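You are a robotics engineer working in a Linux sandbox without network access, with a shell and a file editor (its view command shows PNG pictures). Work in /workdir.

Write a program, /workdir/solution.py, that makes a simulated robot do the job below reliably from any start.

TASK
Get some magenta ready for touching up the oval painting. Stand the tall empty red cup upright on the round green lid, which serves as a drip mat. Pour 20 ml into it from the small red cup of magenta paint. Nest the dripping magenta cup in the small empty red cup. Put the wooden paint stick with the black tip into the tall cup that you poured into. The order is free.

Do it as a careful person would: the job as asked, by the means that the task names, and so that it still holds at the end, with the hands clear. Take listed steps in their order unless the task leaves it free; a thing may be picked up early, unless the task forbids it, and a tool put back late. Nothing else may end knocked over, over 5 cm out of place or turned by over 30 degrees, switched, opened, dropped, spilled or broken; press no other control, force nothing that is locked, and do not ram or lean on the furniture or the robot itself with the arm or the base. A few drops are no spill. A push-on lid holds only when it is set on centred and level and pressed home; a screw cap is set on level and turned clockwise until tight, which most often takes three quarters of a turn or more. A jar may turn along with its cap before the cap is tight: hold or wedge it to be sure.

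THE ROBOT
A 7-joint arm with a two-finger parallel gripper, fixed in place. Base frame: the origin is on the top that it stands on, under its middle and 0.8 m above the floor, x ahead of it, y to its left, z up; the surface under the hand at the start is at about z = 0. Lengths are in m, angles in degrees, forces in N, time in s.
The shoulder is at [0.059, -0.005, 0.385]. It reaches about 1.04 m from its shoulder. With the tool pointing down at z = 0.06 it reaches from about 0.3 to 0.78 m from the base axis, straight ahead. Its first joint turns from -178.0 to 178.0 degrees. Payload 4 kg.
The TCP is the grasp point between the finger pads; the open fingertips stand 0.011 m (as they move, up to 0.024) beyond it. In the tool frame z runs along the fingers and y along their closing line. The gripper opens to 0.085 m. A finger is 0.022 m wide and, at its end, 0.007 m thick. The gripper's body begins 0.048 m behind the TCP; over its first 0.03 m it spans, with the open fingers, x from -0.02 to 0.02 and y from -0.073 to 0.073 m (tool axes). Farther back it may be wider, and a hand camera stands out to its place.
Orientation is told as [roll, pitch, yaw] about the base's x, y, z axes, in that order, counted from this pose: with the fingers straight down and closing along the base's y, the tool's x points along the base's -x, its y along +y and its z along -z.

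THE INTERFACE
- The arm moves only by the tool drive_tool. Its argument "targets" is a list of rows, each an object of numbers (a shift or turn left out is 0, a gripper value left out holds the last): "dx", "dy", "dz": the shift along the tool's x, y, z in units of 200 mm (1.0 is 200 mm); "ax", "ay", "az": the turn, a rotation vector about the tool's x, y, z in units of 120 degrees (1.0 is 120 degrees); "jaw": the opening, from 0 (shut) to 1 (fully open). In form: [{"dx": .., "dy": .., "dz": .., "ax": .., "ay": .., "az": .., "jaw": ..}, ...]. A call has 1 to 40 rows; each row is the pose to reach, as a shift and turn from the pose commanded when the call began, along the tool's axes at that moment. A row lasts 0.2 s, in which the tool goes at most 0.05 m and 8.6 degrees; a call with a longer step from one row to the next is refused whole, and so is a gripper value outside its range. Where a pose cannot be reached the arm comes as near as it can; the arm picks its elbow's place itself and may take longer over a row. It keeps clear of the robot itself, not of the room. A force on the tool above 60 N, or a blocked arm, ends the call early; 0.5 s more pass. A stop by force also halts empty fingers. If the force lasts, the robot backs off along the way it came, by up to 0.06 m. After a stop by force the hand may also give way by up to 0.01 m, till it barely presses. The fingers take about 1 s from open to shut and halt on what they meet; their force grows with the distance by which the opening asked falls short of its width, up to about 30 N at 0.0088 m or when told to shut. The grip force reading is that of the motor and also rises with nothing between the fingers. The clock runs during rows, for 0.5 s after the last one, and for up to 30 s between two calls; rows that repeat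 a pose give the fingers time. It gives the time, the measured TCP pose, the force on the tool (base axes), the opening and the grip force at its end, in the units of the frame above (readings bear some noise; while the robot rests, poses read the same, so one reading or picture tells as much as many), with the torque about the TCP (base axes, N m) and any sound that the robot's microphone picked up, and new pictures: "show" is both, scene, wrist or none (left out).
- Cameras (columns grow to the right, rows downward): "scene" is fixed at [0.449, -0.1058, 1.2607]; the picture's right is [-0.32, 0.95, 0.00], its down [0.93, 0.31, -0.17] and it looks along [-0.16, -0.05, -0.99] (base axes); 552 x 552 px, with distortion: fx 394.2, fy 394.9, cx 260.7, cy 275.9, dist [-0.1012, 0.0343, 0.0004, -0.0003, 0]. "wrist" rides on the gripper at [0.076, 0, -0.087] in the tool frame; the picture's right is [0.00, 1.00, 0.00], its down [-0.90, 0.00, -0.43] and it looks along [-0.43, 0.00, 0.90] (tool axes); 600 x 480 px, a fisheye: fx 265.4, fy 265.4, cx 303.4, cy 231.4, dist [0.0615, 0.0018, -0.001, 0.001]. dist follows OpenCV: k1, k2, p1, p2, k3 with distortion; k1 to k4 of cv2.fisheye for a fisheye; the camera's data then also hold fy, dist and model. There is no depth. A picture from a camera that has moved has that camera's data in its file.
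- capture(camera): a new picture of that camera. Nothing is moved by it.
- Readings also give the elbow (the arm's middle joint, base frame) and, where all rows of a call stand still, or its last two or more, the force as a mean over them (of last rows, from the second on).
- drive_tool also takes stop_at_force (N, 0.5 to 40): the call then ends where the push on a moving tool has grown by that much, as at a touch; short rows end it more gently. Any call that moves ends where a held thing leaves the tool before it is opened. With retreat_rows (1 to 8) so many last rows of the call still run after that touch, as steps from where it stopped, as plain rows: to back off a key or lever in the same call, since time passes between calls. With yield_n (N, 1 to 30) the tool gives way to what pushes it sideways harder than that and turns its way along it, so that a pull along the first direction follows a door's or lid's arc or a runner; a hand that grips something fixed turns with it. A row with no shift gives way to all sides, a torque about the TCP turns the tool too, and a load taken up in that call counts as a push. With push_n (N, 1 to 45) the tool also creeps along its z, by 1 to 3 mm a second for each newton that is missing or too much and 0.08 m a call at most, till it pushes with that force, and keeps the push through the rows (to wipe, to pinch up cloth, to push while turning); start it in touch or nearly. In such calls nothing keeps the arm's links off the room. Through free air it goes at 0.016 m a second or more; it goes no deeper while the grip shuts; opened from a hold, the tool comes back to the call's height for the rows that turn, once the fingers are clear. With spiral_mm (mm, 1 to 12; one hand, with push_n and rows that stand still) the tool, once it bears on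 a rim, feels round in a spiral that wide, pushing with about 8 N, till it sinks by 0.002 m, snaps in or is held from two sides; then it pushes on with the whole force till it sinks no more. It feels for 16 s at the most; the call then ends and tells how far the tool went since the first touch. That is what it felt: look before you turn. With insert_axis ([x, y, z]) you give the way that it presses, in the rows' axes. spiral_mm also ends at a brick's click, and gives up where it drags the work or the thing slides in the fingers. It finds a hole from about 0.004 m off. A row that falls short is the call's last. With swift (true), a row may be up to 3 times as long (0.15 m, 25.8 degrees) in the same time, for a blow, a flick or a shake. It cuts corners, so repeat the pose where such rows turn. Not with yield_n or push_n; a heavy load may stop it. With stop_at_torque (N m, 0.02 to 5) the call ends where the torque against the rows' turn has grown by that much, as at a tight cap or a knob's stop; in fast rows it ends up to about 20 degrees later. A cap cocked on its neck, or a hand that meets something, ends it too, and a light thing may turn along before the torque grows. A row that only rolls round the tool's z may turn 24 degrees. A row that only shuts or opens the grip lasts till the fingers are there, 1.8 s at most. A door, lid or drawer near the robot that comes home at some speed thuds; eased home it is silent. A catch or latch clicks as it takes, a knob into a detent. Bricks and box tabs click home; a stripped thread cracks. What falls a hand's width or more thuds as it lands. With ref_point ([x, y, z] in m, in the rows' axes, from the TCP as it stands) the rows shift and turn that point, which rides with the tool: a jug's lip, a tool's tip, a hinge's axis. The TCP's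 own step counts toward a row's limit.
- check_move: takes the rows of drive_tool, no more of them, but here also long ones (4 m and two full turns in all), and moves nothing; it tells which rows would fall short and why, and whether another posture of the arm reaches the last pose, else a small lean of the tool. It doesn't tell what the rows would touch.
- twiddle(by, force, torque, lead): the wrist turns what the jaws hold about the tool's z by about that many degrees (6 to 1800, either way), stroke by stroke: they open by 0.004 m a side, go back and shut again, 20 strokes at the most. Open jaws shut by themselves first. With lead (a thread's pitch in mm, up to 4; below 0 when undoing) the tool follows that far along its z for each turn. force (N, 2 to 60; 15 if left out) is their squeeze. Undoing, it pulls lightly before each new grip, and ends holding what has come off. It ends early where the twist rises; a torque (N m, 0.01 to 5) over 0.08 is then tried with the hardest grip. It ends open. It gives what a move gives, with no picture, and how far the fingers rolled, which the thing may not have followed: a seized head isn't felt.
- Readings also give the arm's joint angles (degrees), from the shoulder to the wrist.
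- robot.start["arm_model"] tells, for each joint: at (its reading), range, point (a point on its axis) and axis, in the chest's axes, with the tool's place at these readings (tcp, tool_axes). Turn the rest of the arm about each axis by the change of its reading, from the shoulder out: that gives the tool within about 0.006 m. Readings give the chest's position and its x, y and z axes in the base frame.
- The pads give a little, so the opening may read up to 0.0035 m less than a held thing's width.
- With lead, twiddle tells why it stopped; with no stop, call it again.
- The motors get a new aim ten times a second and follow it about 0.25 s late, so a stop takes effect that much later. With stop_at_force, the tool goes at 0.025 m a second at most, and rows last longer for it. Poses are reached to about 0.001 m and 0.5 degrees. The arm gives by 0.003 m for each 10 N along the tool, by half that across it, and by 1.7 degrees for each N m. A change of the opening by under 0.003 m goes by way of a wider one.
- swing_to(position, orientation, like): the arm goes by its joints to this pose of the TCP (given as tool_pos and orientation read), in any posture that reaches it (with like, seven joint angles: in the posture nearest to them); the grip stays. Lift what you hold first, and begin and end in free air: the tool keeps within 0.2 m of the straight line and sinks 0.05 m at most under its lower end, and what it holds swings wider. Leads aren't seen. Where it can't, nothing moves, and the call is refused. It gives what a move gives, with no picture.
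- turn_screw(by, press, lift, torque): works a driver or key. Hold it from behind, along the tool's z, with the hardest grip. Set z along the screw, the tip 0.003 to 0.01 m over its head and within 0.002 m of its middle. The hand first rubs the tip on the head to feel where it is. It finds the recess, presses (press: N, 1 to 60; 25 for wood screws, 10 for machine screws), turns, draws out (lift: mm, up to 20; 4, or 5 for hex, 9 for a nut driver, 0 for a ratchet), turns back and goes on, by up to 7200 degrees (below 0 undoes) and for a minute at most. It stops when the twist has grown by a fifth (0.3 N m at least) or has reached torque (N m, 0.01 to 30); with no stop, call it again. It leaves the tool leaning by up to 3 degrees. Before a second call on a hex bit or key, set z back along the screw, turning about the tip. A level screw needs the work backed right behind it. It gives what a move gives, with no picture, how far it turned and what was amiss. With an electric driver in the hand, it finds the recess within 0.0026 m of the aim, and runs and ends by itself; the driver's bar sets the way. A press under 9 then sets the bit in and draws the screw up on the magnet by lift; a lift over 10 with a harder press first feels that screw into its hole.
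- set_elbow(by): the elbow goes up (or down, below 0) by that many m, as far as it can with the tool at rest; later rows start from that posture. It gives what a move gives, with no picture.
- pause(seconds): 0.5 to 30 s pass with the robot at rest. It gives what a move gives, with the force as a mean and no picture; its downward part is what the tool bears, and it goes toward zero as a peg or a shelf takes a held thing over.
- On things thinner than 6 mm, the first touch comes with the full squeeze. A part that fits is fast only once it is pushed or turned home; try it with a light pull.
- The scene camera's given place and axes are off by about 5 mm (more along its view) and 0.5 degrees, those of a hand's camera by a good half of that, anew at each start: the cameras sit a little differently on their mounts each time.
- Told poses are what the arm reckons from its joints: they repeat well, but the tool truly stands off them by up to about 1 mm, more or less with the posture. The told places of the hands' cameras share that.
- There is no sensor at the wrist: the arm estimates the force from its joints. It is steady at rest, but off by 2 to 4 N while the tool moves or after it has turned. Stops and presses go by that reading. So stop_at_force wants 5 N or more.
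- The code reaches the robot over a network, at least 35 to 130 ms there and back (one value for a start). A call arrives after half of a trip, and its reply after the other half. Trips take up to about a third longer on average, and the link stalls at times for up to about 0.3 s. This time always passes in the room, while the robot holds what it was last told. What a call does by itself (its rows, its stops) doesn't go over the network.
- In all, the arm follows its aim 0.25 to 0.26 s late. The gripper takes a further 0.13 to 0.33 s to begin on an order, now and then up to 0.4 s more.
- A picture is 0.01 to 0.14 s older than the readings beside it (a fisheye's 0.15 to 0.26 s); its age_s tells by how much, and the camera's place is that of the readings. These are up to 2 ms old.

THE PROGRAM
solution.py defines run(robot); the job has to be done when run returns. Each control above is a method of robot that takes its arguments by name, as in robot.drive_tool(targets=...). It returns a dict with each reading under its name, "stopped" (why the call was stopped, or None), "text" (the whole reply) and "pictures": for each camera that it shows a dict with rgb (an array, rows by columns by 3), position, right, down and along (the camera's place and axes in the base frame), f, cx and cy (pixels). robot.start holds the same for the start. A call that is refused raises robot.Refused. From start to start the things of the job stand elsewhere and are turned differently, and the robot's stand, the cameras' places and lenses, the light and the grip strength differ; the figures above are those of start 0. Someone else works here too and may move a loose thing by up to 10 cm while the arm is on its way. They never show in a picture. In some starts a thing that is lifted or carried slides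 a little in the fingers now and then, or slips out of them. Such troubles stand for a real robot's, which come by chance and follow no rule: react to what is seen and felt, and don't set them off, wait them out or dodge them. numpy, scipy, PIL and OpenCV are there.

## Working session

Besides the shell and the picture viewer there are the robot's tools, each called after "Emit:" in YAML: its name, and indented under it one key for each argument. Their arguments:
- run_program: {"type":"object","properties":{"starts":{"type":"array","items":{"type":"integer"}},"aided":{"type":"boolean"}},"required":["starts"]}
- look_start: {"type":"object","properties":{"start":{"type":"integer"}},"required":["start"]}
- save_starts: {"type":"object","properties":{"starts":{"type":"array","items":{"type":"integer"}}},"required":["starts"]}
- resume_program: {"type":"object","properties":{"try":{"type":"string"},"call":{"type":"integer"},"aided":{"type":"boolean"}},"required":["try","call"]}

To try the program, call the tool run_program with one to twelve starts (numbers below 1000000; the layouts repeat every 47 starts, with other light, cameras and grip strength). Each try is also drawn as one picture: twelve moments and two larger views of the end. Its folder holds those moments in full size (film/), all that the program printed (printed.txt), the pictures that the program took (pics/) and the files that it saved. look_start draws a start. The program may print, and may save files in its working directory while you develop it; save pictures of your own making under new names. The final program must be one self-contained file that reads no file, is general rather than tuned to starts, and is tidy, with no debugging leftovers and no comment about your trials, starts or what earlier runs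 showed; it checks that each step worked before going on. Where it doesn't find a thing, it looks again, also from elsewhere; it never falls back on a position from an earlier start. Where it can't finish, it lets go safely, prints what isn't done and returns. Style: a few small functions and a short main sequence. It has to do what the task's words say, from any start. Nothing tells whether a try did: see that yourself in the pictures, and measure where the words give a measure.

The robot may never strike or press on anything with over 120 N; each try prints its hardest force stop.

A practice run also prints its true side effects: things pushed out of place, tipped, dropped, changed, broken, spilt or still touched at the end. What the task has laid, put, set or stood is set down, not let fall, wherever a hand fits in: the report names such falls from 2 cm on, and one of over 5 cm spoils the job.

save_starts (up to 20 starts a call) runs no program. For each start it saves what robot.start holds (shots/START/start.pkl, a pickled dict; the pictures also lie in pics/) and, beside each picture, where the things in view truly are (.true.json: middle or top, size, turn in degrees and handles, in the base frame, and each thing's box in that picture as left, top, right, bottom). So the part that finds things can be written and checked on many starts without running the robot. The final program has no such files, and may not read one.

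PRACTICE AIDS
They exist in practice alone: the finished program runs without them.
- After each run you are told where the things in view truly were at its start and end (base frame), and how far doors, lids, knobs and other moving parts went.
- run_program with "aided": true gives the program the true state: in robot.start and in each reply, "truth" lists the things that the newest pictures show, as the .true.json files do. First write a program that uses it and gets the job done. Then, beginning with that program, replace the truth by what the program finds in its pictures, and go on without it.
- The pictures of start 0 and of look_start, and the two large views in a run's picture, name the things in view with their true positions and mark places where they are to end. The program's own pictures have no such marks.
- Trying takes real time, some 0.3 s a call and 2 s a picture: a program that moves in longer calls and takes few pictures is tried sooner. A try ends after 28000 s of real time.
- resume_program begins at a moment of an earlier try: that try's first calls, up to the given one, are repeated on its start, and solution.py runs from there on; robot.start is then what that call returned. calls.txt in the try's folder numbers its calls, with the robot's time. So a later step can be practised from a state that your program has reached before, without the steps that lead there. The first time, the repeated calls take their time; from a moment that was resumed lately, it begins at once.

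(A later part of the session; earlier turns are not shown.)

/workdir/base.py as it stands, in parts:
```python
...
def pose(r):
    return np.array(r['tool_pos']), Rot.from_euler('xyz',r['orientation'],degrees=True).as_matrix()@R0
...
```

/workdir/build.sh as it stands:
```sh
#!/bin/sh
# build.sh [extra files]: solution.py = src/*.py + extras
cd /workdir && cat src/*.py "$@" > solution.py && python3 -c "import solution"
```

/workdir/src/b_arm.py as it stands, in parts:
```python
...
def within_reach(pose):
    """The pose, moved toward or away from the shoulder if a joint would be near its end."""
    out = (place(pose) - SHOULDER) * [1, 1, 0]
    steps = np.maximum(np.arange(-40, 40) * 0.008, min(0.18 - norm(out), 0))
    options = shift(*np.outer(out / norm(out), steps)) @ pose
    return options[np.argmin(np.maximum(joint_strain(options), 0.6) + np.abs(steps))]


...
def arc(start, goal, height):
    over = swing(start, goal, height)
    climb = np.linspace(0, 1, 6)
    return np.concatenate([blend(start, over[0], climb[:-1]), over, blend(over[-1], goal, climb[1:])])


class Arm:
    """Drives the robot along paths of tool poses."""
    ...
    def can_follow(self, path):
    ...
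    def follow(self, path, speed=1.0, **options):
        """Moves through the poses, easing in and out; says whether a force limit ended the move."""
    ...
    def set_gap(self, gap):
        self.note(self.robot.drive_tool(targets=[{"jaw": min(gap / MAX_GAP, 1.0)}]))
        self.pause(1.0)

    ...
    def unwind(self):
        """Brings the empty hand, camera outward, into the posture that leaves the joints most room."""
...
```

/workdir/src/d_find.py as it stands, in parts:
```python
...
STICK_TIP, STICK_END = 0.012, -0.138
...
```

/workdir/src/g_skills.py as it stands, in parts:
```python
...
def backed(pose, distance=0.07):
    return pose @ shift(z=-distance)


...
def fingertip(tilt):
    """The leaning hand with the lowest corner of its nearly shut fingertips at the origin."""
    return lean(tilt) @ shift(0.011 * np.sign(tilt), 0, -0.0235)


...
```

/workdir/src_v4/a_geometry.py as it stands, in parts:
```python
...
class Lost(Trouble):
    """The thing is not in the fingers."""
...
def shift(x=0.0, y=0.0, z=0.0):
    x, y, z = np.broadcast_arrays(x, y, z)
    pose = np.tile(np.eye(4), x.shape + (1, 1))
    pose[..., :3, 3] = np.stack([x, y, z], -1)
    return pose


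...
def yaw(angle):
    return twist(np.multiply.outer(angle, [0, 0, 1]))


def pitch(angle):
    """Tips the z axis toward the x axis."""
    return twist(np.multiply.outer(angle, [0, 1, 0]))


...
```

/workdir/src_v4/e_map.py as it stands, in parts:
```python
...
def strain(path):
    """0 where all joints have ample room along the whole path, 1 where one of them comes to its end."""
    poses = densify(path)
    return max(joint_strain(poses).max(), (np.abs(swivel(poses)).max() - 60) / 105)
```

```bash
cd /workdir && cat p_h.py; cat t23.py; ls runs | tail -30
```

```text
# ---- probe: light squeeze
def run(robot):
    arm = Arm(robot)
    out = open('log.txt', 'w')
    def truth(r):
        t = [t for t in r.get('truth') or [] if t['name'] == 'paint stick']
        return t[0] if t else None
    def spose(t): return shift(*t['centre'][:2]) @ yaw(t['yaw'] + 90) @ shift(-(STICK_TIP + STICK_END) / 2)
    t = truth(robot.start)
    arm.unwind()
    first = True; H = spose(t); hist = []
    for tilt, gap, x in [(45, .017, -.11), (20, .017, -.11), (45, .0162, -.11), (20, .0162, -.11), (30, .0166, -.07)] * 2:
        try:
            S = spose(t)
            def grip(turn): return shift(x) @ yaw(turn) @ fingertip(tilt if turn == 0 else -tilt)
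            def tour(G): return [shift(z=0.06) @ H @ G, shift(z=0.04) @ H @ yaw(25) @ pitch(35) @ G, shift(0, 0.03, 0.05) @ H @ yaw(-25) @ pitch(50) @ G, shift(z=0.06) @ H @ G]
            turn = min((0, 180), key=lambda u: strain(np.array([backed(S @ grip(u)), S @ grip(u), *tour(grip(u))])))
            goal = S @ grip(turn)
            arm.set_gap(0.032)
            way = arc(arm.pose, backed(goal), 0.3) if first else [backed(goal, 0.06)]
            if not arm.can_follow([*way, goal, *tour(grip(turn))]):
                print(tilt, gap, 'skip', file=out, flush=True); continue
            arm.follow(way, 0.8)
            first = False
            reach_in(arm, [backed(goal, 0.045), goal], True)
            arm.note(robot.drive_tool(targets=arm.rows(np.array([shift(z=-0.001) @ arm.pose] * 2))))
            arm.set_gap(gap)
            hist = ['%.1f/%.1f' % (arm.gap * 1e3, arm.reply['gripper_force'])]
            t0 = arm.reply['t']; G = inv(S) @ arm.pose
            try:
                arm.follow([shift(z=0.02) @ arm.pose], 0.25)
                for n in range(2):
                    for p in tour(G): arm.follow([p], 0.55)
                    a = truth(robot.capture(camera='wrist'))
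                    hist.append('[%.1f/%.0f t%s]' % (arm.gap * 1e3, arm.reply['gripper_force'], a and min(a['tilt'], 180 - a['tilt'])))
                arm.follow([shift(z=0.004) @ H @ G], 0.3)
            except Lost: hist.append('LOST')
            print(tilt, gap, turn, 't %.0f' % (arm.reply['t'] - t0), *hist, file=out, flush=True)
            arm.set_gap(0.032)
            arm.follow([backed(arm.pose, 0.05)], 0.5)
            if hist[-1] == 'LOST':
                first = True
                arm.follow([within_reach(shift(z=0.3 - arm.pose[2, 3]) @ arm.pose)])
                t = truth(robot.capture(camera='wrist')) or truth(robot.capture(camera='scene'))
                if not t or t['centre'][2] > 0.003: return
                arm.unwind()
            else: t = truth(robot.capture(camera='wrist')) or t
        except Trouble as e:
            print(tilt, gap, 'trouble', e, *hist, file=out, flush=True)
            return
exec(open('dev.py').read())
from lay import truth
for s in range(47):
    T=truth(s)
    T=list(T.values()) if isinstance(T,dict) else T
    st=[t for t in T if t['name']=='paint stick']
    if not st: continue
    t=st[0]; c=np.array(t['centre'])
    S=shift(*c[:2])@yaw(t['yaw']+90)@shift(.063)
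    d=min(norm(np.array(o['centre'])[:2]-c[:2])-max(o.get('size',[0,0])[:2])/2 for o in T if o is not t)
    G=shift(-.065)@fingertip(30)
    tour=np.array([backed(S@G),S@G,shift(z=.1)@S@yaw(25)@pitch(35)@G,shift(z=.1)@S@yaw(-25)@pitch(60)@G])
    print(s,'r %.2f'%norm(c[:2]-SHOULDER[:2]),'free %.2f'%d,'swivel %.0f'%swivel(S@G),'strain %.2f'%strain(tour))
044_start61
044_start8
044_start83
044_start9
045_start103
045_start38
045_start61
045_start83
045_start9
046_start103
046_start150
046_start244
046_start291
046_start338
046_start38
046_start56
046_start83
046_start9
047_start10
047_start13
047_start14
047_start16
047_start26
047_start38
047_start39
047_start41
047_start63
047_start79
047_start83
047_start84
```

```bash
cd /workdir && cat > p_i.py <<'EOF'


# ---- probe: grip near the middle against grip near the end
def run(robot):
    arm = Arm(robot)
    out = open('log.txt', 'w')
    def truth(r):
        t = [t for t in r.get('truth') or [] if t['name'] == 'paint stick']
        return t[0] if t else None
    def spose(t): return shift(*t['centre'][:2]) @ yaw(t['yaw'] + 90) @ shift(-(STICK_TIP + STICK_END) / 2)
    t = truth(robot.start)
    arm.unwind()
    first = True; H = spose(t); hist = []
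    trials = [(15, .0166, -.066), (30, .0166, -.066), (15, .0166, -.11), (10, .0166, -.08), (15, .0158, -.066), (15, .0172, -.066), (30, .0166, -.11), (10, .0162, -.11)]
    k = int(abs(t['centre'][0]) * 1e4) % 8
    for tilt, gap, x in trials[k:] + trials[:k]:
        try:
            S = spose(t)
            def grip(turn): return shift(x) @ yaw(turn) @ fingertip(tilt if turn == 0 else -tilt)
            def tour(G): return [shift(z=0.06) @ H @ G, shift(z=0.04) @ H @ yaw(25) @ pitch(35) @ G, shift(0, 0.03, 0.04) @ H @ yaw(-25) @ pitch(55) @ G, shift(z=0.06) @ H @ G]
            turn = min((0, 180), key=lambda u: strain(np.array([backed(S @ grip(u)), S @ grip(u), *tour(grip(u))])))
            goal = S @ grip(turn)
            arm.set_gap(0.032)
            way = arc(arm.pose, backed(goal), 0.3) if first else [backed(goal, 0.06)]
            if not arm.can_follow([*way, goal, *tour(grip(turn))]):
                print(tilt, gap, x, 'skip', file=out, flush=True); continue
            arm.follow(way, 0.8)
            first = False
            arm.follow([backed(goal, 0.035), shift(z=0.005) @ goal], 0.2)
            arm.follow([shift(z=-0.005) @ goal], 0.025, stop_at_force=5)
            arm.follow([shift(z=-0.001) @ arm.pose])
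            arm.set_gap(gap)
            hist = ['%.1f/%.1f' % (arm.gap * 1e3, arm.reply['gripper_force'])]
            t0 = arm.reply['t']; G = inv(S) @ arm.pose
            try:
                arm.follow([shift(z=0.02) @ arm.pose], 0.25)
                for n in range(4):
                    for p in tour(G): arm.follow([p], 0.55)
                    a = truth(robot.capture(camera='wrist'))
                    hist.append('[%.1f/%.0f t%s]' % (arm.gap * 1e3, arm.reply['gripper_force'], a and min(a['tilt'], 180 - a['tilt'])))
                    if a and a['centre'][2] < 0.005: raise Lost()
                arm.follow([shift(z=0.004) @ H @ G], 0.3)
            except Lost: hist.append('LOST')
            print(tilt, gap, x, turn, 't %.0f' % (arm.reply['t'] - t0), *hist, file=out, flush=True)
            arm.set_gap(0.032)
            arm.follow([backed(arm.pose, 0.05)], 0.5)
            if hist[-1] == 'LOST':
                first = True
                arm.follow([within_reach(shift(z=0.3 - arm.pose[2, 3]) @ arm.pose)])
                t = truth(robot.capture(camera='wrist')) or truth(robot.capture(camera='scene'))
                if not t or t['centre'][2] > 0.003: return
                arm.unwind()
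            else: t = truth(robot.capture(camera='wrist')) or t
        except Trouble as e:
            print(tilt, gap, x, 'trouble', e, *hist, file=out, flush=True)
            return
EOF
./build.sh p_i.py
```

```text
(no output)
```

Emit:
run_program:
  starts: [15,10,14,46,83,44,22,16,62,57]
  aided: true

```text
start 15: the program ran to its end; ended at 606 s after 281 calls; force stops 0; side effects: none; picture: runs/048_start15/film.png
truly, at the start (base frame, m): mixing cup middle [0.904, -0.219, 0.043], turned 74.0 degrees; tub lid middle [0.325, -0.194, 0.005], turned 101.0 degrees; cup of magenta paint middle [0.68, 0.059, 0.024], turned 119.0 degrees; spare paint cup middle [0.504, -0.167, 0.024], turned 47.0 degrees; paint stick middle [0.352, -0.403, 0.001], turned 179.0 degrees; cup of black paint middle [0.552, -0.29, 0.043], turned -45.0 degrees; cup of purple paint middle [0.619, -0.201, 0.024], turned -114.0 degrees; cup of yellow paint middle [0.679, -0.134, 0.024], turned -115.0 degrees; oval painting middle [0.347, 0.039, 0.063], turned -60.0 degrees; yoghurt pot middle [0.558, 0.11, 0.03], turned 98.0 degrees
truly, at the end (base frame, m): mixing cup middle [0.904, -0.219, 0.043], turned 74.0 degrees; tub lid middle [0.325, -0.194, 0.005], turned 101.0 degrees; cup of magenta paint middle [0.68, 0.059, 0.024], turned 119.0 degrees; spare paint cup middle [0.504, -0.167, 0.024], turned 47.0 degrees; paint stick middle [0.352, -0.403, 0.001], turned 179.0 degrees; cup of black paint middle [0.552, -0.29, 0.043], turned -45.0 degrees; cup of purple paint middle [0.619, -0.201, 0.024], turned -114.0 degrees; kitchen scale tare button middle [0.692, -0.474, 0.019], slid to -0.0 (shut 0.0, open 0.002); kitchen scale middle [0.714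, -0.374, 0.009], turned -45.0 degrees; oval painting middle [0.347, 0.039, 0.063], turned -60.0 degrees; cup of yellow paint middle [0.679, -0.134, 0.024], turned -115.0 degrees
truly, parts that move: kitchen scale tare button slides from 0 (shut) to 2 (open) mm: -0 at the start, -0 to -0 on the way, -0 at the end

start 10: the program ran to its end; ended at 602 s after 281 calls; force stops 0; side effects: none; picture: runs/048_start10/film.png
truly, at the start (base frame, m): mixing cup middle [0.492, 0.034, 0.043], turned -124.0 degrees; tub lid middle [-0.017, 0.751, 0.005], turned -58.0 degrees; cup of magenta paint middle [0.216, 0.458, 0.024], turned -16.0 degrees; spare paint cup middle [0.164, 0.533, 0.024], turned 127.0 degrees; paint stick middle [0.092, 0.434, 0.001], turned -52.0 degrees; medium pump middle [0.6, -0.01, 0.196], slid to -0.0 (shut 0.0, open 0.013); small spray bottle trigger middle [0.299, -0.05, 0.18], turned to -0.0 degrees (shut 0.0, open 20.0); kitchen roll middle [0.685, 0.15, 0.115], turned -90.0 degrees; small spray bottle middle [0.33, -0.05, 0.112], turned 0.0 degrees; cup of yellow paint middle [0.385, 0.325, 0.024], turned -160.0 degrees; sponge middle [0.524, 0.311, 0.016]; cup of purple paint middle [0.295, 0.32, 0.024], turned -159.0 degrees; medium jug middle [0.62, -0.01, 0.082], turned -90.0 degrees; kitchen scale middle [0.24, 0.13, 0.009], turned -90.0 degrees; stick pot middle [0.65, 0.31, 0.049], turned -90.0 degrees; cup of black paint middle [0.185, 0.305, 0.043], turned -90.0 degrees
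truly, at the end (base frame, m): mixing cup middle [0.492, 0.034, 0.043], turned -124.0 degrees; tub lid middle [-0.017, 0.751, 0.005], turned -58.0 degrees; cup of magenta paint middle [0.216, 0.458, 0.024], turned -16.0 degrees; spare paint cup middle [0.164, 0.533, 0.024], turned 127.0 degrees; paint stick middle [0.093, 0.434, 0.001], turned -52.0 degrees; cup of black paint middle [0.185, 0.305, 0.043], turned -90.0 degrees; cup of purple paint middle [0.295, 0.32, 0.024], turned -159.0 degrees; yoghurt pot middle [0.208, 0.673, 0.03], turned 170.0 degrees; kitchen scale middle [0.24, 0.13, 0.009], turned -90.0 degrees; cup of yellow paint middle [0.385, 0.325, 0.024], turned -160.0 degrees; kitchen scale tare button middle [0.154, 0.075, 0.019], slid to -0.0 (shut 0.0, open 0.002); oval painting middle [0.273, 0.682, 0.063], turned -105.0 degrees
truly, parts that move: medium pump slides from 0 (shut) to 13 (open) mm: -0 at the start, -0 to -0 on the way, -0 at the end; small spray bottle trigger turns from 0 (shut) to 20 (open) degrees: -0 at the start, -0 to -0 on the way, -0 at the end; kitchen scale tare button slides from 0 (shut) to 2 (open) mm: -0 at the start, -0 to -0 on the way, -0 at the end

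start 14: the program ran to its end; ended at 476 s after 221 calls; force stops 0; side effects: none; picture: runs/048_start14/film.png
truly, at the start (base frame, m): mixing cup middle [0.852, -0.233, 0.043], turned 26.0 degrees; tub lid middle [0.108, -0.244, 0.005], turned 31.0 degrees; cup of magenta paint middle [0.496, -0.152, 0.024], turned 155.0 degrees; spare paint cup middle [0.474, -0.363, 0.024], turned 169.0 degrees; paint stick middle [0.409, -0.464, 0.001], turned 149.0 degrees; cup of black paint middle [0.552, -0.29, 0.043], turned -45.0 degrees; cup of purple paint middle [0.619, -0.202, 0.024], turned -114.0 degrees
truly, at the end (base frame, m): mixing cup middle [0.852, -0.233, 0.043], turned 26.0 degrees; tub lid middle [0.108, -0.244, 0.005], turned 31.0 degrees; cup of magenta paint middle [0.496, -0.152, 0.024], turned 155.0 degrees; spare paint cup middle [0.47, -0.358, 0.024], turned 174.0 degrees; paint stick middle [0.448, -0.437, 0.001], turned 127.0 degrees; cup of black paint middle [0.552, -0.29, 0.043], turned -45.0 degrees
truly, parts that move: kitchen scale tare button slides from 0 (shut) to 2 (open) mm: -0 at the start, -0 to -0 on the way, -0 at the end; dial turns from 0 (shut) to 355 (open) degrees: 0 at the start, 0 to 0 on the way, 0 at the end; small spray bottle trigger turns from 0 (shut) to 20 (open) degrees: -0 at the start, -0 to -0 on the way, -0 at the end

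start 46: the program ran to its end; ended at 529 s after 250 calls; force stops 0; side effects: none; picture: runs/048_start46/film.png
truly, at the start (base frame, m): mixing cup middle [0.905, -0.141, 0.043], turned 142.0 degrees; tub lid middle [0.356, -0.233, 0.005], turned -64.0 degrees; cup of magenta paint middle [0.515, -0.093, 0.024], turned -37.0 degrees; spare paint cup middle [0.33, -0.367, 0.024], turned -49.0 degrees; paint stick middle [0.436, -0.415, 0.001], turned 149.0 degrees; cup of purple paint middle [0.619, -0.201, 0.024], turned -114.0 degrees; oval painting middle [0.347, 0.039, 0.063], turned -60.0 degrees; cup of yellow paint middle [0.679, -0.134, 0.024], turned -115.0 degrees; yoghurt pot middle [0.558, 0.11, 0.03], turned 98.0 degrees; cup of black paint middle [0.552, -0.29, 0.043], turned -45.0 degrees; sponge middle [0.787, -0.046, 0.016]
truly, at the end (base frame, m): mixing cup middle [0.905, -0.141, 0.043], turned 142.0 degrees; tub lid middle [0.356, -0.233, 0.005], turned -64.0 degrees; cup of magenta paint middle [0.515, -0.093, 0.024], turned -37.0 degrees; spare paint cup middle [0.33, -0.367, 0.024], turned -49.0 degrees; paint stick middle [0.436, -0.416, 0.001], turned 148.0 degrees; cup of black paint middle [0.551, -0.29, 0.043], turned -44.0 degrees; cup of purple paint middle [0.619, -0.201, 0.024], turned -114.0 degrees; kitchen scale tare button middle [0.692, -0.474, 0.019], slid to -0.0 (shut 0.0, open 0.002); kitchen scale middle [0.714, -0.374, 0.009], turned -45.0 degrees; cup of yellow paint middle [0.679, -0.134, 0.024], turned -115.0 degrees; yoghurt pot middle [0.422, -0.011, 0.03], turned 95.0 degrees; dial middle [0.792, -0.537, 0.048], turned to 0.0 degrees (shut 0.0, open 355.0); kitchen timer middle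 [0.792, -0.537, 0.017], turned -35.0 degrees; yoghurt pot middle [0.308, -0.014, 0.03], turned -145.0 degrees; oval painting middle [0.347, 0.039, 0.063], turned -60.0 degrees
truly, parts that move: kitchen scale tare button slides from 0 (shut) to 2 (open) mm: -0 at the start, -0 to -0 on the way, -0 at the end; dial turns from 0 (shut) to 355 (open) degrees: 0 at the start, 0 to 0 on the way, 0 at the end; small spray bottle trigger turns from 0 (shut) to 20 (open) degrees: -0 at the start, -0 to -0 on the way, -0 at the end

start 83: the program ran to its end; ended at 554 s after 236 calls; force stops 0; side effects: none; picture: runs/048_start83/film.png
truly, at the start (base frame, m): mixing cup middle [-0.003, -0.445, 0.043], turned -55.0 degrees; tub lid middle [0.689, -0.041, 0.005], turned 114.0 degrees; cup of magenta paint middle [0.507, -0.163, 0.024], turned 134.0 degrees; spare paint cup middle [0.379, -0.209, 0.024], turned -96.0 degrees; paint stick middle [0.419, -0.014, 0.001], turned -18.0 degrees; cup of purple paint middle [0.32, -0.295, 0.024], turned 111.0 degrees; cup of yellow paint middle [0.325, -0.385, 0.024], turned 110.0 degrees; cup of black paint middle [0.305, -0.185, 0.043], turned 180.0 degrees; yoghurt pot middle [0.583, -0.473, 0.03], turned -37.0 degrees; oval painting middle [0.682, -0.273, 0.063], turned 165.0 degrees; sponge middle [0.31, -0.524, 0.016]
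truly, at the end (base frame, m): mixing cup middle [-0.003, -0.445, 0.043], turned -55.0 degrees; tub lid middle [0.689, -0.041, 0.005], turned 114.0 degrees; cup of magenta paint middle [0.507, -0.163, 0.024], turned 134.0 degrees; spare paint cup middle [0.379, -0.209, 0.024], turned -96.0 degrees; paint stick middle [0.419, -0.014, 0.001], turned -17.0 degrees; cup of black paint middle [0.305, -0.185, 0.043], turned 180.0 degrees; cup of purple paint middle [0.32, -0.295, 0.024], turned 111.0 degrees; yoghurt pot middle [0.672, -0.208, 0.03], turned 80.0 degrees; yoghurt pot middle [0.593, -0.29, 0.03], turned -40.0 degrees; kitchen scale middle [0.13, -0.24, 0.009], turned 180.0 degrees; oval painting middle [0.682, -0.273, 0.063], turned 165.0 degrees; kitchen scale tare button middle [0.075, -0.154, 0.019], slid to -0.0 (shut 0.0, open 0.002); cup of yellow paint middle [0.325, -0.385, 0.024], turned 110.0 degrees
truly, parts that move: kitchen scale tare button slides from 0 (shut) to 2 (open) mm: -0 at the start, -0 to -0 on the way, -0 at the end

start 44: the program ran to its end; ended at 596 s after 281 calls; force stops 0; side effects: none; picture: runs/048_start44/film.png
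truly, at the start (base frame, m): mixing cup middle [0.863, -0.248, 0.043], turned -94.0 degrees; tub lid middle [0.238, -0.191, 0.005], turned 41.0 degrees; cup of magenta paint middle [0.403, -0.13, 0.024], turned 129.0 degrees; spare paint cup middle [0.433, -0.397, 0.024], turned -127.0 degrees; paint stick middle [0.347, -0.359, 0.001], turned -64.0 degrees; yoghurt pot middle [0.523, 0.145, 0.03], turned 98.0 degrees; oval painting middle [0.311, 0.074, 0.063], turned -60.0 degrees; yoghurt pot middle [0.491, 0.274, 0.03], turned 161.0 degrees; cup of yellow paint middle [0.644, -0.099, 0.024], turned -115.0 degrees; jar lid middle [0.636, 0.354, 0.092], turned -53.0 degrees; sponge middle [0.752, -0.011, 0.016]; cup of purple paint middle [0.583, -0.166, 0.024], turned -114.0 degrees; stir stick middle [0.705, 0.246, 0.001], turned -44.0 degrees; stir stick middle [0.733, 0.223, 0.001], turned -50.0 degrees; varnish jar middle [0.636, 0.354, 0.048], turned -53.0 degrees; stick pot middle [0.841, 0.078, 0.049], turned -45.0 degrees
truly, at the end (base frame, m): mixing cup middle [0.863, -0.248, 0.043], turned -94.0 degrees; tub lid middle [0.238, -0.191, 0.005], turned 41.0 degrees; cup of magenta paint middle [0.403, -0.13, 0.024], turned 129.0 degrees; spare paint cup middle [0.433, -0.397, 0.024], turned -127.0 degrees; paint stick middle [0.348, -0.36, 0.001], turned -64.0 degrees; cup of black paint middle [0.516, -0.254, 0.043], turned -45.0 degrees; cup of purple paint middle [0.583, -0.166, 0.024], turned -114.0 degrees; kitchen scale tare button middle [0.657, -0.439, 0.019], slid to -0.0 (shut 0.0, open 0.002); kitchen scale middle [0.679, -0.339, 0.009], turned -45.0 degrees; yoghurt pot middle [0.272, 0.021, 0.03], turned -145.0 degrees; yoghurt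 pot middle [0.387, 0.024, 0.03], turned 95.0 degrees; cup of yellow paint middle [0.644, -0.099, 0.024], turned -115.0 degrees; oval painting middle [0.311, 0.074, 0.063], turned -60.0 degrees; dial middle [0.757, -0.502, 0.048], turned to 0.0 degrees (shut 0.0, open 355.0); kitchen timer middle [0.757, -0.502, 0.017], turned -35.0 degrees
truly, parts that move: kitchen scale tare button slides from 0 (shut) to 2 (open) mm: -0 at the start, -0 to -0 on the way, -0 at the end; dial turns from 0 (shut) to 355 (open) degrees: 0 at the start, 0 to 0 on the way, 0 at the end

start 22: the program ran to its end; ended at 19 s after 6 calls; force stops 0; side effects: cup black is still touched; picture: runs/048_start22/film.png
truly, at the start (base frame, m): mixing cup middle [0.906, -0.292, 0.043], turned 128.0 degrees; tub lid middle [0.28, -0.421, 0.005], turned -48.0 degrees; cup of magenta paint middle [0.618, 0.006, 0.024], turned -54.0 degrees; spare paint cup middle [0.448, -0.414, 0.024], turned 141.0 degrees; paint stick middle [0.484, -0.252, 0.001], turned 133.0 degrees; jar lid middle [0.672, 0.318, 0.092], turned -53.0 degrees; yoghurt pot middle [0.558, 0.11, 0.03], turned 98.0 degrees; yoghurt pot middle [0.526, 0.239, 0.03], turned 161.0 degrees; oval painting middle [0.347, 0.039, 0.063], turned -60.0 degrees; jar lid middle [0.583, 0.417, 0.092], turned -23.0 degrees; varnish jar middle [0.672, 0.318, 0.048], turned -53.0 degrees; jar lid middle [0.51, 0.458, 0.092], turned -41.0 degrees
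truly, at the end (base frame, m): mixing cup middle [0.906, -0.292, 0.043], turned 128.0 degrees; tub lid middle [0.28, -0.421, 0.005], turned -48.0 degrees; spare paint cup middle [0.448, -0.414, 0.024], turned 141.0 degrees; paint stick middle [0.484, -0.252, 0.001], turned 133.0 degrees; cup of black paint middle [0.553, -0.291, 0.039], turned -44.0 degrees; cup of purple paint middle [0.619, -0.202, 0.024], turned -114.0 degrees; cup of yellow paint middle [0.679, -0.134, 0.024], turned -115.0 degrees; yoghurt pot middle [0.422, -0.012, 0.03], turned 95.0 degrees; kitchen scale middle [0.714, -0.375, 0.009], turned -45.0 degrees; kitchen scale tare button middle [0.692, -0.474, 0.019], slid to -0.0 (shut 0.0, open 0.002); oval painting middle [0.347, 0.039, 0.063], turned -60.0 degrees; sponge middle [0.787, -0.046, 0.016]; yoghurt pot middle [0.558, 0.11, 0.03], turned 98.0 degrees; dial middle [0.792, -0.537, 0.048], turned to 0.0 degrees (shut 0.0, open 355.0); kitchen timer middle [0.792, -0.537, 0.017], turned -35.0 degrees
truly, parts that move: kitchen scale tare button slides from 0 (shut) to 2 (open) mm: -0 at the start, -0 to -0 on the way, -0 at the end; dial turns from 0 (shut) to 355 (open) degrees: 0 at the start, 0 to 0 on the way, 0 at the end

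start 16: the program ran to its end; ended at 620 s after 284 calls; force stops 0; side effects: none; picture: runs/048_start16/film.png
truly, at the start (base frame, m): mixing cup middle [0.94, -0.176, 0.043], turned 38.0 degrees; tub lid middle [0.193, -0.278, 0.005], turned -119.0 degrees; cup of magenta paint middle [0.779, -0.187, 0.024], turned -60.0 degrees; spare paint cup middle [0.393, -0.17, 0.024], turned 98.0 degrees; paint stick middle [0.373, -0.286, 0.001], turned 134.0 degrees; oval painting middle [0.347, 0.039, 0.063], turned -60.0 degrees; yoghurt pot middle [0.558, 0.11, 0.03], turned 98.0 degrees; yoghurt pot middle [0.526, 0.239, 0.03], turned 161.0 degrees; jar lid middle [0.672, 0.318, 0.092], turned -53.0 degrees; cup of yellow paint middle [0.679, -0.134, 0.024], turned -115.0 degrees; cup of purple paint middle [0.619, -0.201, 0.024], turned -114.0 degrees; varnish jar middle [0.672, 0.318, 0.048], turned -53.0 degrees
truly, at the end (base frame, m): mixing cup middle [0.94, -0.176, 0.043], turned 38.0 degrees; tub lid middle [0.193, -0.278, 0.005], turned -119.0 degrees; cup of magenta paint middle [0.779, -0.187, 0.024], turned -60.0 degrees; spare paint cup middle [0.393, -0.17, 0.024], turned 98.0 degrees; paint stick middle [0.373, -0.287, 0.001], turned 134.0 degrees; cup of black paint middle [0.552, -0.29, 0.043], turned -45.0 degrees; cup of purple paint middle [0.619, -0.201, 0.024], turned -114.0 degrees; yoghurt pot middle [0.308, -0.014, 0.03], turned -145.0 degrees; oval painting middle [0.347, 0.039, 0.063], turned -60.0 degrees; cup of yellow paint middle [0.679, -0.134, 0.024], turned -115.0 degrees; kitchen scale middle [0.714, -0.374, 0.009], turned -45.0 degrees; kitchen scale tare button middle [0.692, -0.474, 0.019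], slid to -0.0 (shut 0.0, open 0.002); yoghurt pot middle [0.558, 0.11, 0.03], turned 98.0 degrees
truly, parts that move: kitchen scale tare button slides from 0 (shut) to 2 (open) mm: -0 at the start, -0 to -0 on the way, -0 at the end

start 62: the program ran to its end; ended at 562 s after 256 calls; force stops 0; side effects: none; picture: runs/048_start62/film.png
truly, at the start (base frame, m): mixing cup middle [0.904, -0.219, 0.043], turned 74.0 degrees; tub lid middle [0.325, -0.194, 0.005], turned 101.0 degrees; cup of magenta paint middle [0.68, 0.059, 0.024], turned 119.0 degrees; spare paint cup middle [0.504, -0.167, 0.024], turned 47.0 degrees; paint stick middle [0.352, -0.403, 0.001], turned 179.0 degrees; cup of black paint middle [0.552, -0.29, 0.043], turned -45.0 degrees; yoghurt pot middle [0.308, -0.014, 0.03], turned -145.0 degrees; oval painting middle [0.347, 0.039, 0.063], turned -60.0 degrees; cup of purple paint middle [0.619, -0.201, 0.024], turned -114.0 degrees
truly, at the end (base frame, m): mixing cup middle [0.904, -0.219, 0.043], turned 74.0 degrees; tub lid middle [0.325, -0.194, 0.005], turned 101.0 degrees; cup of magenta paint middle [0.68, 0.059, 0.024], turned 119.0 degrees; spare paint cup middle [0.504, -0.167, 0.024], turned 47.0 degrees; paint stick middle [0.352, -0.404, 0.001], turned 179.0 degrees; cup of black paint middle [0.552, -0.29, 0.043], turned -45.0 degrees; cup of purple paint middle [0.619, -0.201, 0.024], turned -114.0 degrees; kitchen scale tare button middle [0.692, -0.474, 0.019], slid to -0.0 (shut 0.0, open 0.002); kitchen scale middle [0.714, -0.374, 0.009], turned -45.0 degrees; oval painting middle [0.347, 0.039, 0.063], turned -60.0 degrees; cup of yellow paint middle [0.679, -0.134, 0.024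], turned -115.0 degrees
truly, parts that move: kitchen scale tare button slides from 0 (shut) to 2 (open) mm: -0 at the start, -0 to -0 on the way, -0 at the end

start 57: the program ran to its end; ended at 600 s after 281 calls; force stops 0; side effects: none; picture: runs/048_start57/film.png
truly, at the start (base frame, m): mixing cup middle [0.492, 0.034, 0.043], turned -124.0 degrees; tub lid middle [-0.017, 0.751, 0.005], turned -58.0 degrees; cup of magenta paint middle [0.216, 0.458, 0.024], turned -16.0 degrees; spare paint cup middle [0.164, 0.533, 0.024], turned 127.0 degrees; paint stick middle [0.092, 0.434, 0.001], turned -52.0 degrees; cup of black paint middle [0.185, 0.305, 0.043], turned -90.0 degrees; cup of purple paint middle [0.295, 0.32, 0.024], turned -159.0 degrees; cup of yellow paint middle [0.385, 0.325, 0.024], turned -160.0 degrees; kitchen scale middle [0.24, 0.13, 0.009], turned -90.0 degrees; oval painting middle [0.273, 0.682, 0.063], turned -105.0 degrees; sponge middle [0.524, 0.311, 0.016]; yoghurt pot middle [0.472, 0.583, 0.03], turned 53.0 degrees
truly, at the end (base frame, m): mixing cup middle [0.492, 0.034, 0.043], turned -124.0 degrees; tub lid middle [-0.017, 0.751, 0.005], turned -58.0 degrees; cup of magenta paint middle [0.216, 0.458, 0.024], turned -16.0 degrees; spare paint cup middle [0.164, 0.533, 0.024], turned 127.0 degrees; paint stick middle [0.092, 0.435, 0.001], turned -52.0 degrees; cup of black paint middle [0.185, 0.305, 0.043], turned -90.0 degrees; cup of purple paint middle [0.295, 0.32, 0.024], turned -159.0 degrees; yoghurt pot middle [0.208, 0.673, 0.03], turned 170.0 degrees; kitchen scale middle [0.24, 0.13, 0.009], turned -90.0 degrees; cup of yellow paint middle [0.385, 0.325, 0.024],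 turned -160.0 degrees; kitchen scale tare button middle [0.154, 0.075, 0.019], slid to -0.0 (shut 0.0, open 0.002); oval painting middle [0.273, 0.682, 0.063], turned -105.0 degrees
truly, parts that move: kitchen scale tare button slides from 0 (shut) to 2 (open) mm: -0 at the start, -0 to -0 on the way, -0 at the end
```

```bash
cd /workdir; for s in 15 10 14 46 83 44 22 16 62 57; do echo "== $s"; cat runs/048_start$s/log.txt; done
```

```text
== 15
15 0.0166 -0.066 0 t 56 18.4/5.1 [18.4/5 t0] [18.4/6 t0] [18.1/6 t0] [18.1/5 t0]
30 0.0166 -0.066 0 t 56 18.4/4.6 [18.4/4 t0] [18.4/5 t0] [18.4/4 t1] [18.4/4 t0]
15 0.0166 -0.11 0 t 56 18.4/7.0 [18.1/7 t0] [18.1/7 t0] [18.1/7 t0] [18.1/8 t0]
10 0.0166 -0.08 0 t 56 18.4/4.9 [18.4/4 t0] [18.1/4 t0] [18.1/5 t0] [18.1/4 t0]
15 0.0158 -0.066 0 t 56 18.4/7.2 [18.4/7 t0] [18.1/6 t0] [18.1/7 t0] [18.1/7 t0]
15 0.0172 -0.066 0 t 56 18.4/2.3 [18.4/2 t0] [18.4/2 t0] [18.4/2 t0] [18.4/2 t0]
30 0.0166 -0.11 0 t 56 18.4/4.2 [18.4/4 t0] [18.4/4 t1] [18.4/4 t0] [18.4/4 t1]
10 0.0162 -0.11 0 t 56 18.1/5.4 [18.1/5 t0] [18.1/5 t0] [18.1/5 t0] [18.1/5 t0]
== 10
15 0.0166 -0.066 0 t 56 18.4/5.7 [18.4/6 t0] [18.4/6 t0] [18.0/6 t0] [18.0/5 t1]
30 0.0166 -0.066 0 t 56 18.4/3.0 [18.4/3 t0] [18.4/3 t0] [18.4/3 t1] [18.4/4 t0]
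15 0.0166 -0.11 0 t 56 18.4/4.1 [18.4/3 t0] [18.4/4 t0] [18.4/3 t1] [18.4/4 t1]
10 0.0166 -0.08 0 t 56 18.0/3.5 [18.0/4 t0] [18.0/4 t0] [18.0/4 t0] [18.0/4 t0]
15 0.0158 -0.066 0 t 56 18.4/5.3 [18.4/5 t0] [18.0/5 t0] [18.0/5 t0] [18.0/6 t0]
15 0.0172 -0.066 0 t 56 18.4/1.3 [18.4/1 t0] [18.4/2 t0] [18.4/2 t0] [18.4/2 t0]
30 0.0166 -0.11 0 t 56 18.4/5.6 [18.4/5 t0] [18.4/5 t0] [18.4/5 t0] [18.4/6 t0]
10 0.0162 -0.11 0 t 56 18.4/6.1 [18.0/6 t0] [18.0/6 t0] [18.0/6 t1] [18.0/6 t1]
== 14
30 0.0166 -0.066 0 t 57 18.3/2.9 [18.3/3 t0] [18.3/3 t0] [18.3/2 t0] [18.3/3 t0] LOST
15 0.0166 -0.11 0 t 57 18.3/3.9 [18.0/4 t1] [18.0/4 t3] [18.0/4 t3] [18.0/3 t3]
10 0.0166 -0.08 0 t 57 18.3/3.4 [18.3/3 t0] [18.0/2 t0] [18.0/3 t0] [18.0/3 t0]
15 0.0158 -0.066 0 t 57 18.3/4.1 [18.3/4 t0] [18.3/4 t1] [18.3/4 t0] [18.3/4 t0]
15 0.0172 -0.066 0 t 5 18.3/3.1 LOST
30 0.0166 -0.11 0 t 12 18.3/3.0 LOST
10 0.0162 -0.11 0 t 15 15.6/0.1 [15.9/0 t0] LOST
15 0.0166 -0.066 0 t 11 18.3/3.2 LOST
== 46
15 0.0166 -0.066 0 t 56 18.4/4.5 [18.4/4 t1] [18.4/4 t1] [18.4/4 t1] [18.4/4 t0]
30 0.0166 -0.066 0 t 56 18.4/5.1 [18.4/5 t0] [18.4/4 t0] [18.4/5 t0] [18.4/5 t0]
15 0.0166 -0.11 0 t 55 18.4/4.7 [18.0/5 t4] [18.0/4 t4] [18.0/4 t7] [18.0/4 t7]
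10 0.0166 -0.08 0 t 55 18.4/3.9 [18.4/4 t0] [18.0/4 t5] [18.0/3 t5] [18.0/3 t5]
15 0.0158 -0.066 0 t 5 18.4/9.5 LOST
15 0.0172 -0.066 0 t 56 18.4/2.9 [18.4/2 t0] [18.4/3 t0] [18.4/3 t0] [18.4/2 t0]
30 0.0166 -0.11 0 t 15 16.8/0.1 [16.8/0 t0] LOST
10 0.0162 -0.11 0 t 55 18.0/8.3 [18.0/8 t0] [18.0/8 t5] [18.0/8 t4] [18.0/8 t5]
== 83
30 0.0166 -0.11 0 t 14 18.4/7.0 LOST
10 0.0162 -0.11 0 t 57 18.4/9.2 [18.0/9 t3] [18.0/8 t3] [18.0/7 t6] [18.0/8 t8]
15 0.0166 -0.066 0 t 53 18.4/3.5 [18.4/4 t0] [18.4/4 t1] [17.6/2 t2] LOST
30 0.0166 -0.066 180 t 36 18.4/3.9 [18.4/4 t0] LOST
15 0.0166 -0.11 0 t 57 18.4/4.2 [18.4/4 t0] [18.0/4 t3] [18.0/4 t7] [18.0/4 t10] LOST
10 0.0166 -0.08 0 t 32 18.4/4.6 [18.0/5 t2] [17.6/3 t7] LOST
15 0.0158 -0.066 0 t 15 18.0/7.1 LOST
15 0.0172 -0.066 0 t 59 18.4/1.9 [18.4/1 t0] [18.4/2 t0] [18.4/2 t0] [18.4/2 t0]
== 44
15 0.0172 -0.066 0 t 55 18.3/3.3 [18.3/3 t0] [18.3/4 t0] [18.3/3 t0] [18.3/4 t0]
30 0.0166 -0.11 0 t 55 18.3/3.5 [18.3/4 t0] [18.3/4 t0] [18.3/4 t0] [18.3/4 t0]
10 0.0162 -0.11 0 t 55 18.3/5.5 [18.0/6 t0] [18.3/5 t0] [18.0/5 t0] [18.0/5 t1]
15 0.0166 -0.066 0 t 55 18.3/4.4 [18.3/5 t0] [18.3/4 t0] [18.3/5 t1] [18.3/4 t1]
30 0.0166 -0.066 0 t 55 18.3/3.6 [18.3/4 t0] [18.3/3 t0] [18.3/3 t0] [18.3/3 t0]
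15 0.0166 -0.11 0 t 55 18.0/3.3 [18.3/4 t0] [18.3/4 t0] [18.3/4 t0] [18.3/4 t0]
10 0.0166 -0.08 0 t 55 18.3/3.6 [18.3/3 t1] [18.3/3 t1] [18.3/3 t1] [18.3/3 t1]
15 0.0158 -0.066 0 t 55 18.3/4.8 [18.3/4 t0] [18.3/5 t0] [18.3/4 t0] [18.3/5 t0]
== 22
15 0.0166 -0.066 trouble the arm fell short of its aim
== 16
15 0.0166 -0.11 0 t 56 18.5/4.5 [18.5/4 t1] [18.1/4 t0] [18.1/4 t0] [18.1/4 t1]
10 0.0166 -0.08 0 t 56 18.5/5.2 [18.1/5 t0] [18.1/5 t0] [18.1/5 t0] [18.1/5 t0]
15 0.0158 -0.066 0 t 56 18.5/7.7 [18.5/8 t1] [18.1/7 t1] [18.1/7 t0] [18.1/8 t0]
15 0.0172 -0.066 0 t 56 18.5/2.4 [18.5/2 t1] [18.5/2 t1] [18.5/2 t1] [18.5/3 t1]
30 0.0166 -0.11 180 t 56 18.5/6.8 [18.5/7 t1] [18.5/7 t0] [18.5/7 t1] [18.5/7 t1]
10 0.0162 -0.11 0 t 56 18.5/8.9 [18.1/8 t0] [18.1/7 t0] [18.1/7 t0] [18.1/8 t1]
15 0.0166 -0.066 0 t 56 18.5/4.9 [18.5/4 t0] [18.5/4 t0] [18.5/4 t0] [18.5/4 t0]
30 0.0166 -0.066 0 t 56 18.5/4.3 [18.5/5 t0] [18.5/4 t1] [18.5/5 t0] [18.5/4 t1]
== 62
15 0.0166 -0.066 0 t 28 18.5/2.3 [18.5/2 t0] [16.6/0 t0] LOST
30 0.0166 -0.066 0 t 41 18.5/3.7 [18.5/4 t0] [17.8/3 t0] LOST
15 0.0166 -0.11 0 t 57 18.5/3.5 [18.5/3 t3] [18.5/4 t3] [18.1/3 t8] [18.1/3 t7]
10 0.0166 -0.08 0 t 57 18.1/3.4 [18.1/3 t0] [18.1/3 t0] [18.1/3 t0] [18.1/3 t0]
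15 0.0158 -0.066 0 t 23 18.5/3.8 [18.5/4 t0] LOST
15 0.0172 -0.066 0 t 58 18.5/2.8 [18.5/2 t0] [18.5/2 t0] [18.5/2 t0] [18.5/3 t0]
30 0.0166 -0.11 0 t 58 18.5/2.7 [18.5/3 t3] [18.5/3 t3] [18.1/2 t3] [17.8/2 t3]
10 0.0162 -0.11 0 t 57 18.5/4.6 [18.1/4 t6] [18.1/4 t6] [18.1/4 t10] [17.8/3 t20]
== 57
15 0.0166 -0.066 0 t 56 18.4/5.7 [18.4/6 t0] [18.0/6 t0] [18.0/5 t0] [18.0/6 t0]
30 0.0166 -0.066 0 t 56 18.4/3.8 [18.4/4 t0] [18.4/4 t0] [18.4/4 t0] [18.4/4 t1]
15 0.0166 -0.11 0 t 56 18.4/3.2 [18.4/3 t0] [18.0/4 t0] [18.0/4 t0] [18.0/3 t1]
10 0.0166 -0.08 0 t 56 18.4/5.6 [18.4/5 t1] [18.4/5 t0] [18.0/5 t0] [18.0/5 t0]
15 0.0158 -0.066 0 t 56 18.4/7.2 [18.4/7 t0] [18.0/7 t0] [18.0/7 t0] [18.0/7 t0]
15 0.0172 -0.066 0 t 56 18.4/1.4 [18.4/2 t0] [18.4/2 t0] [18.4/2 t0] [18.4/1 t0]
30 0.0166 -0.11 0 t 56 18.4/5.8 [18.4/6 t0] [18.4/6 t0] [18.4/6 t0] [18.4/6 t0]
10 0.0162 -0.11 0 t 56 18.0/7.3 [18.0/6 t1] [18.0/6 t1] [18.0/6 t1] [18.0/6 t1]
```

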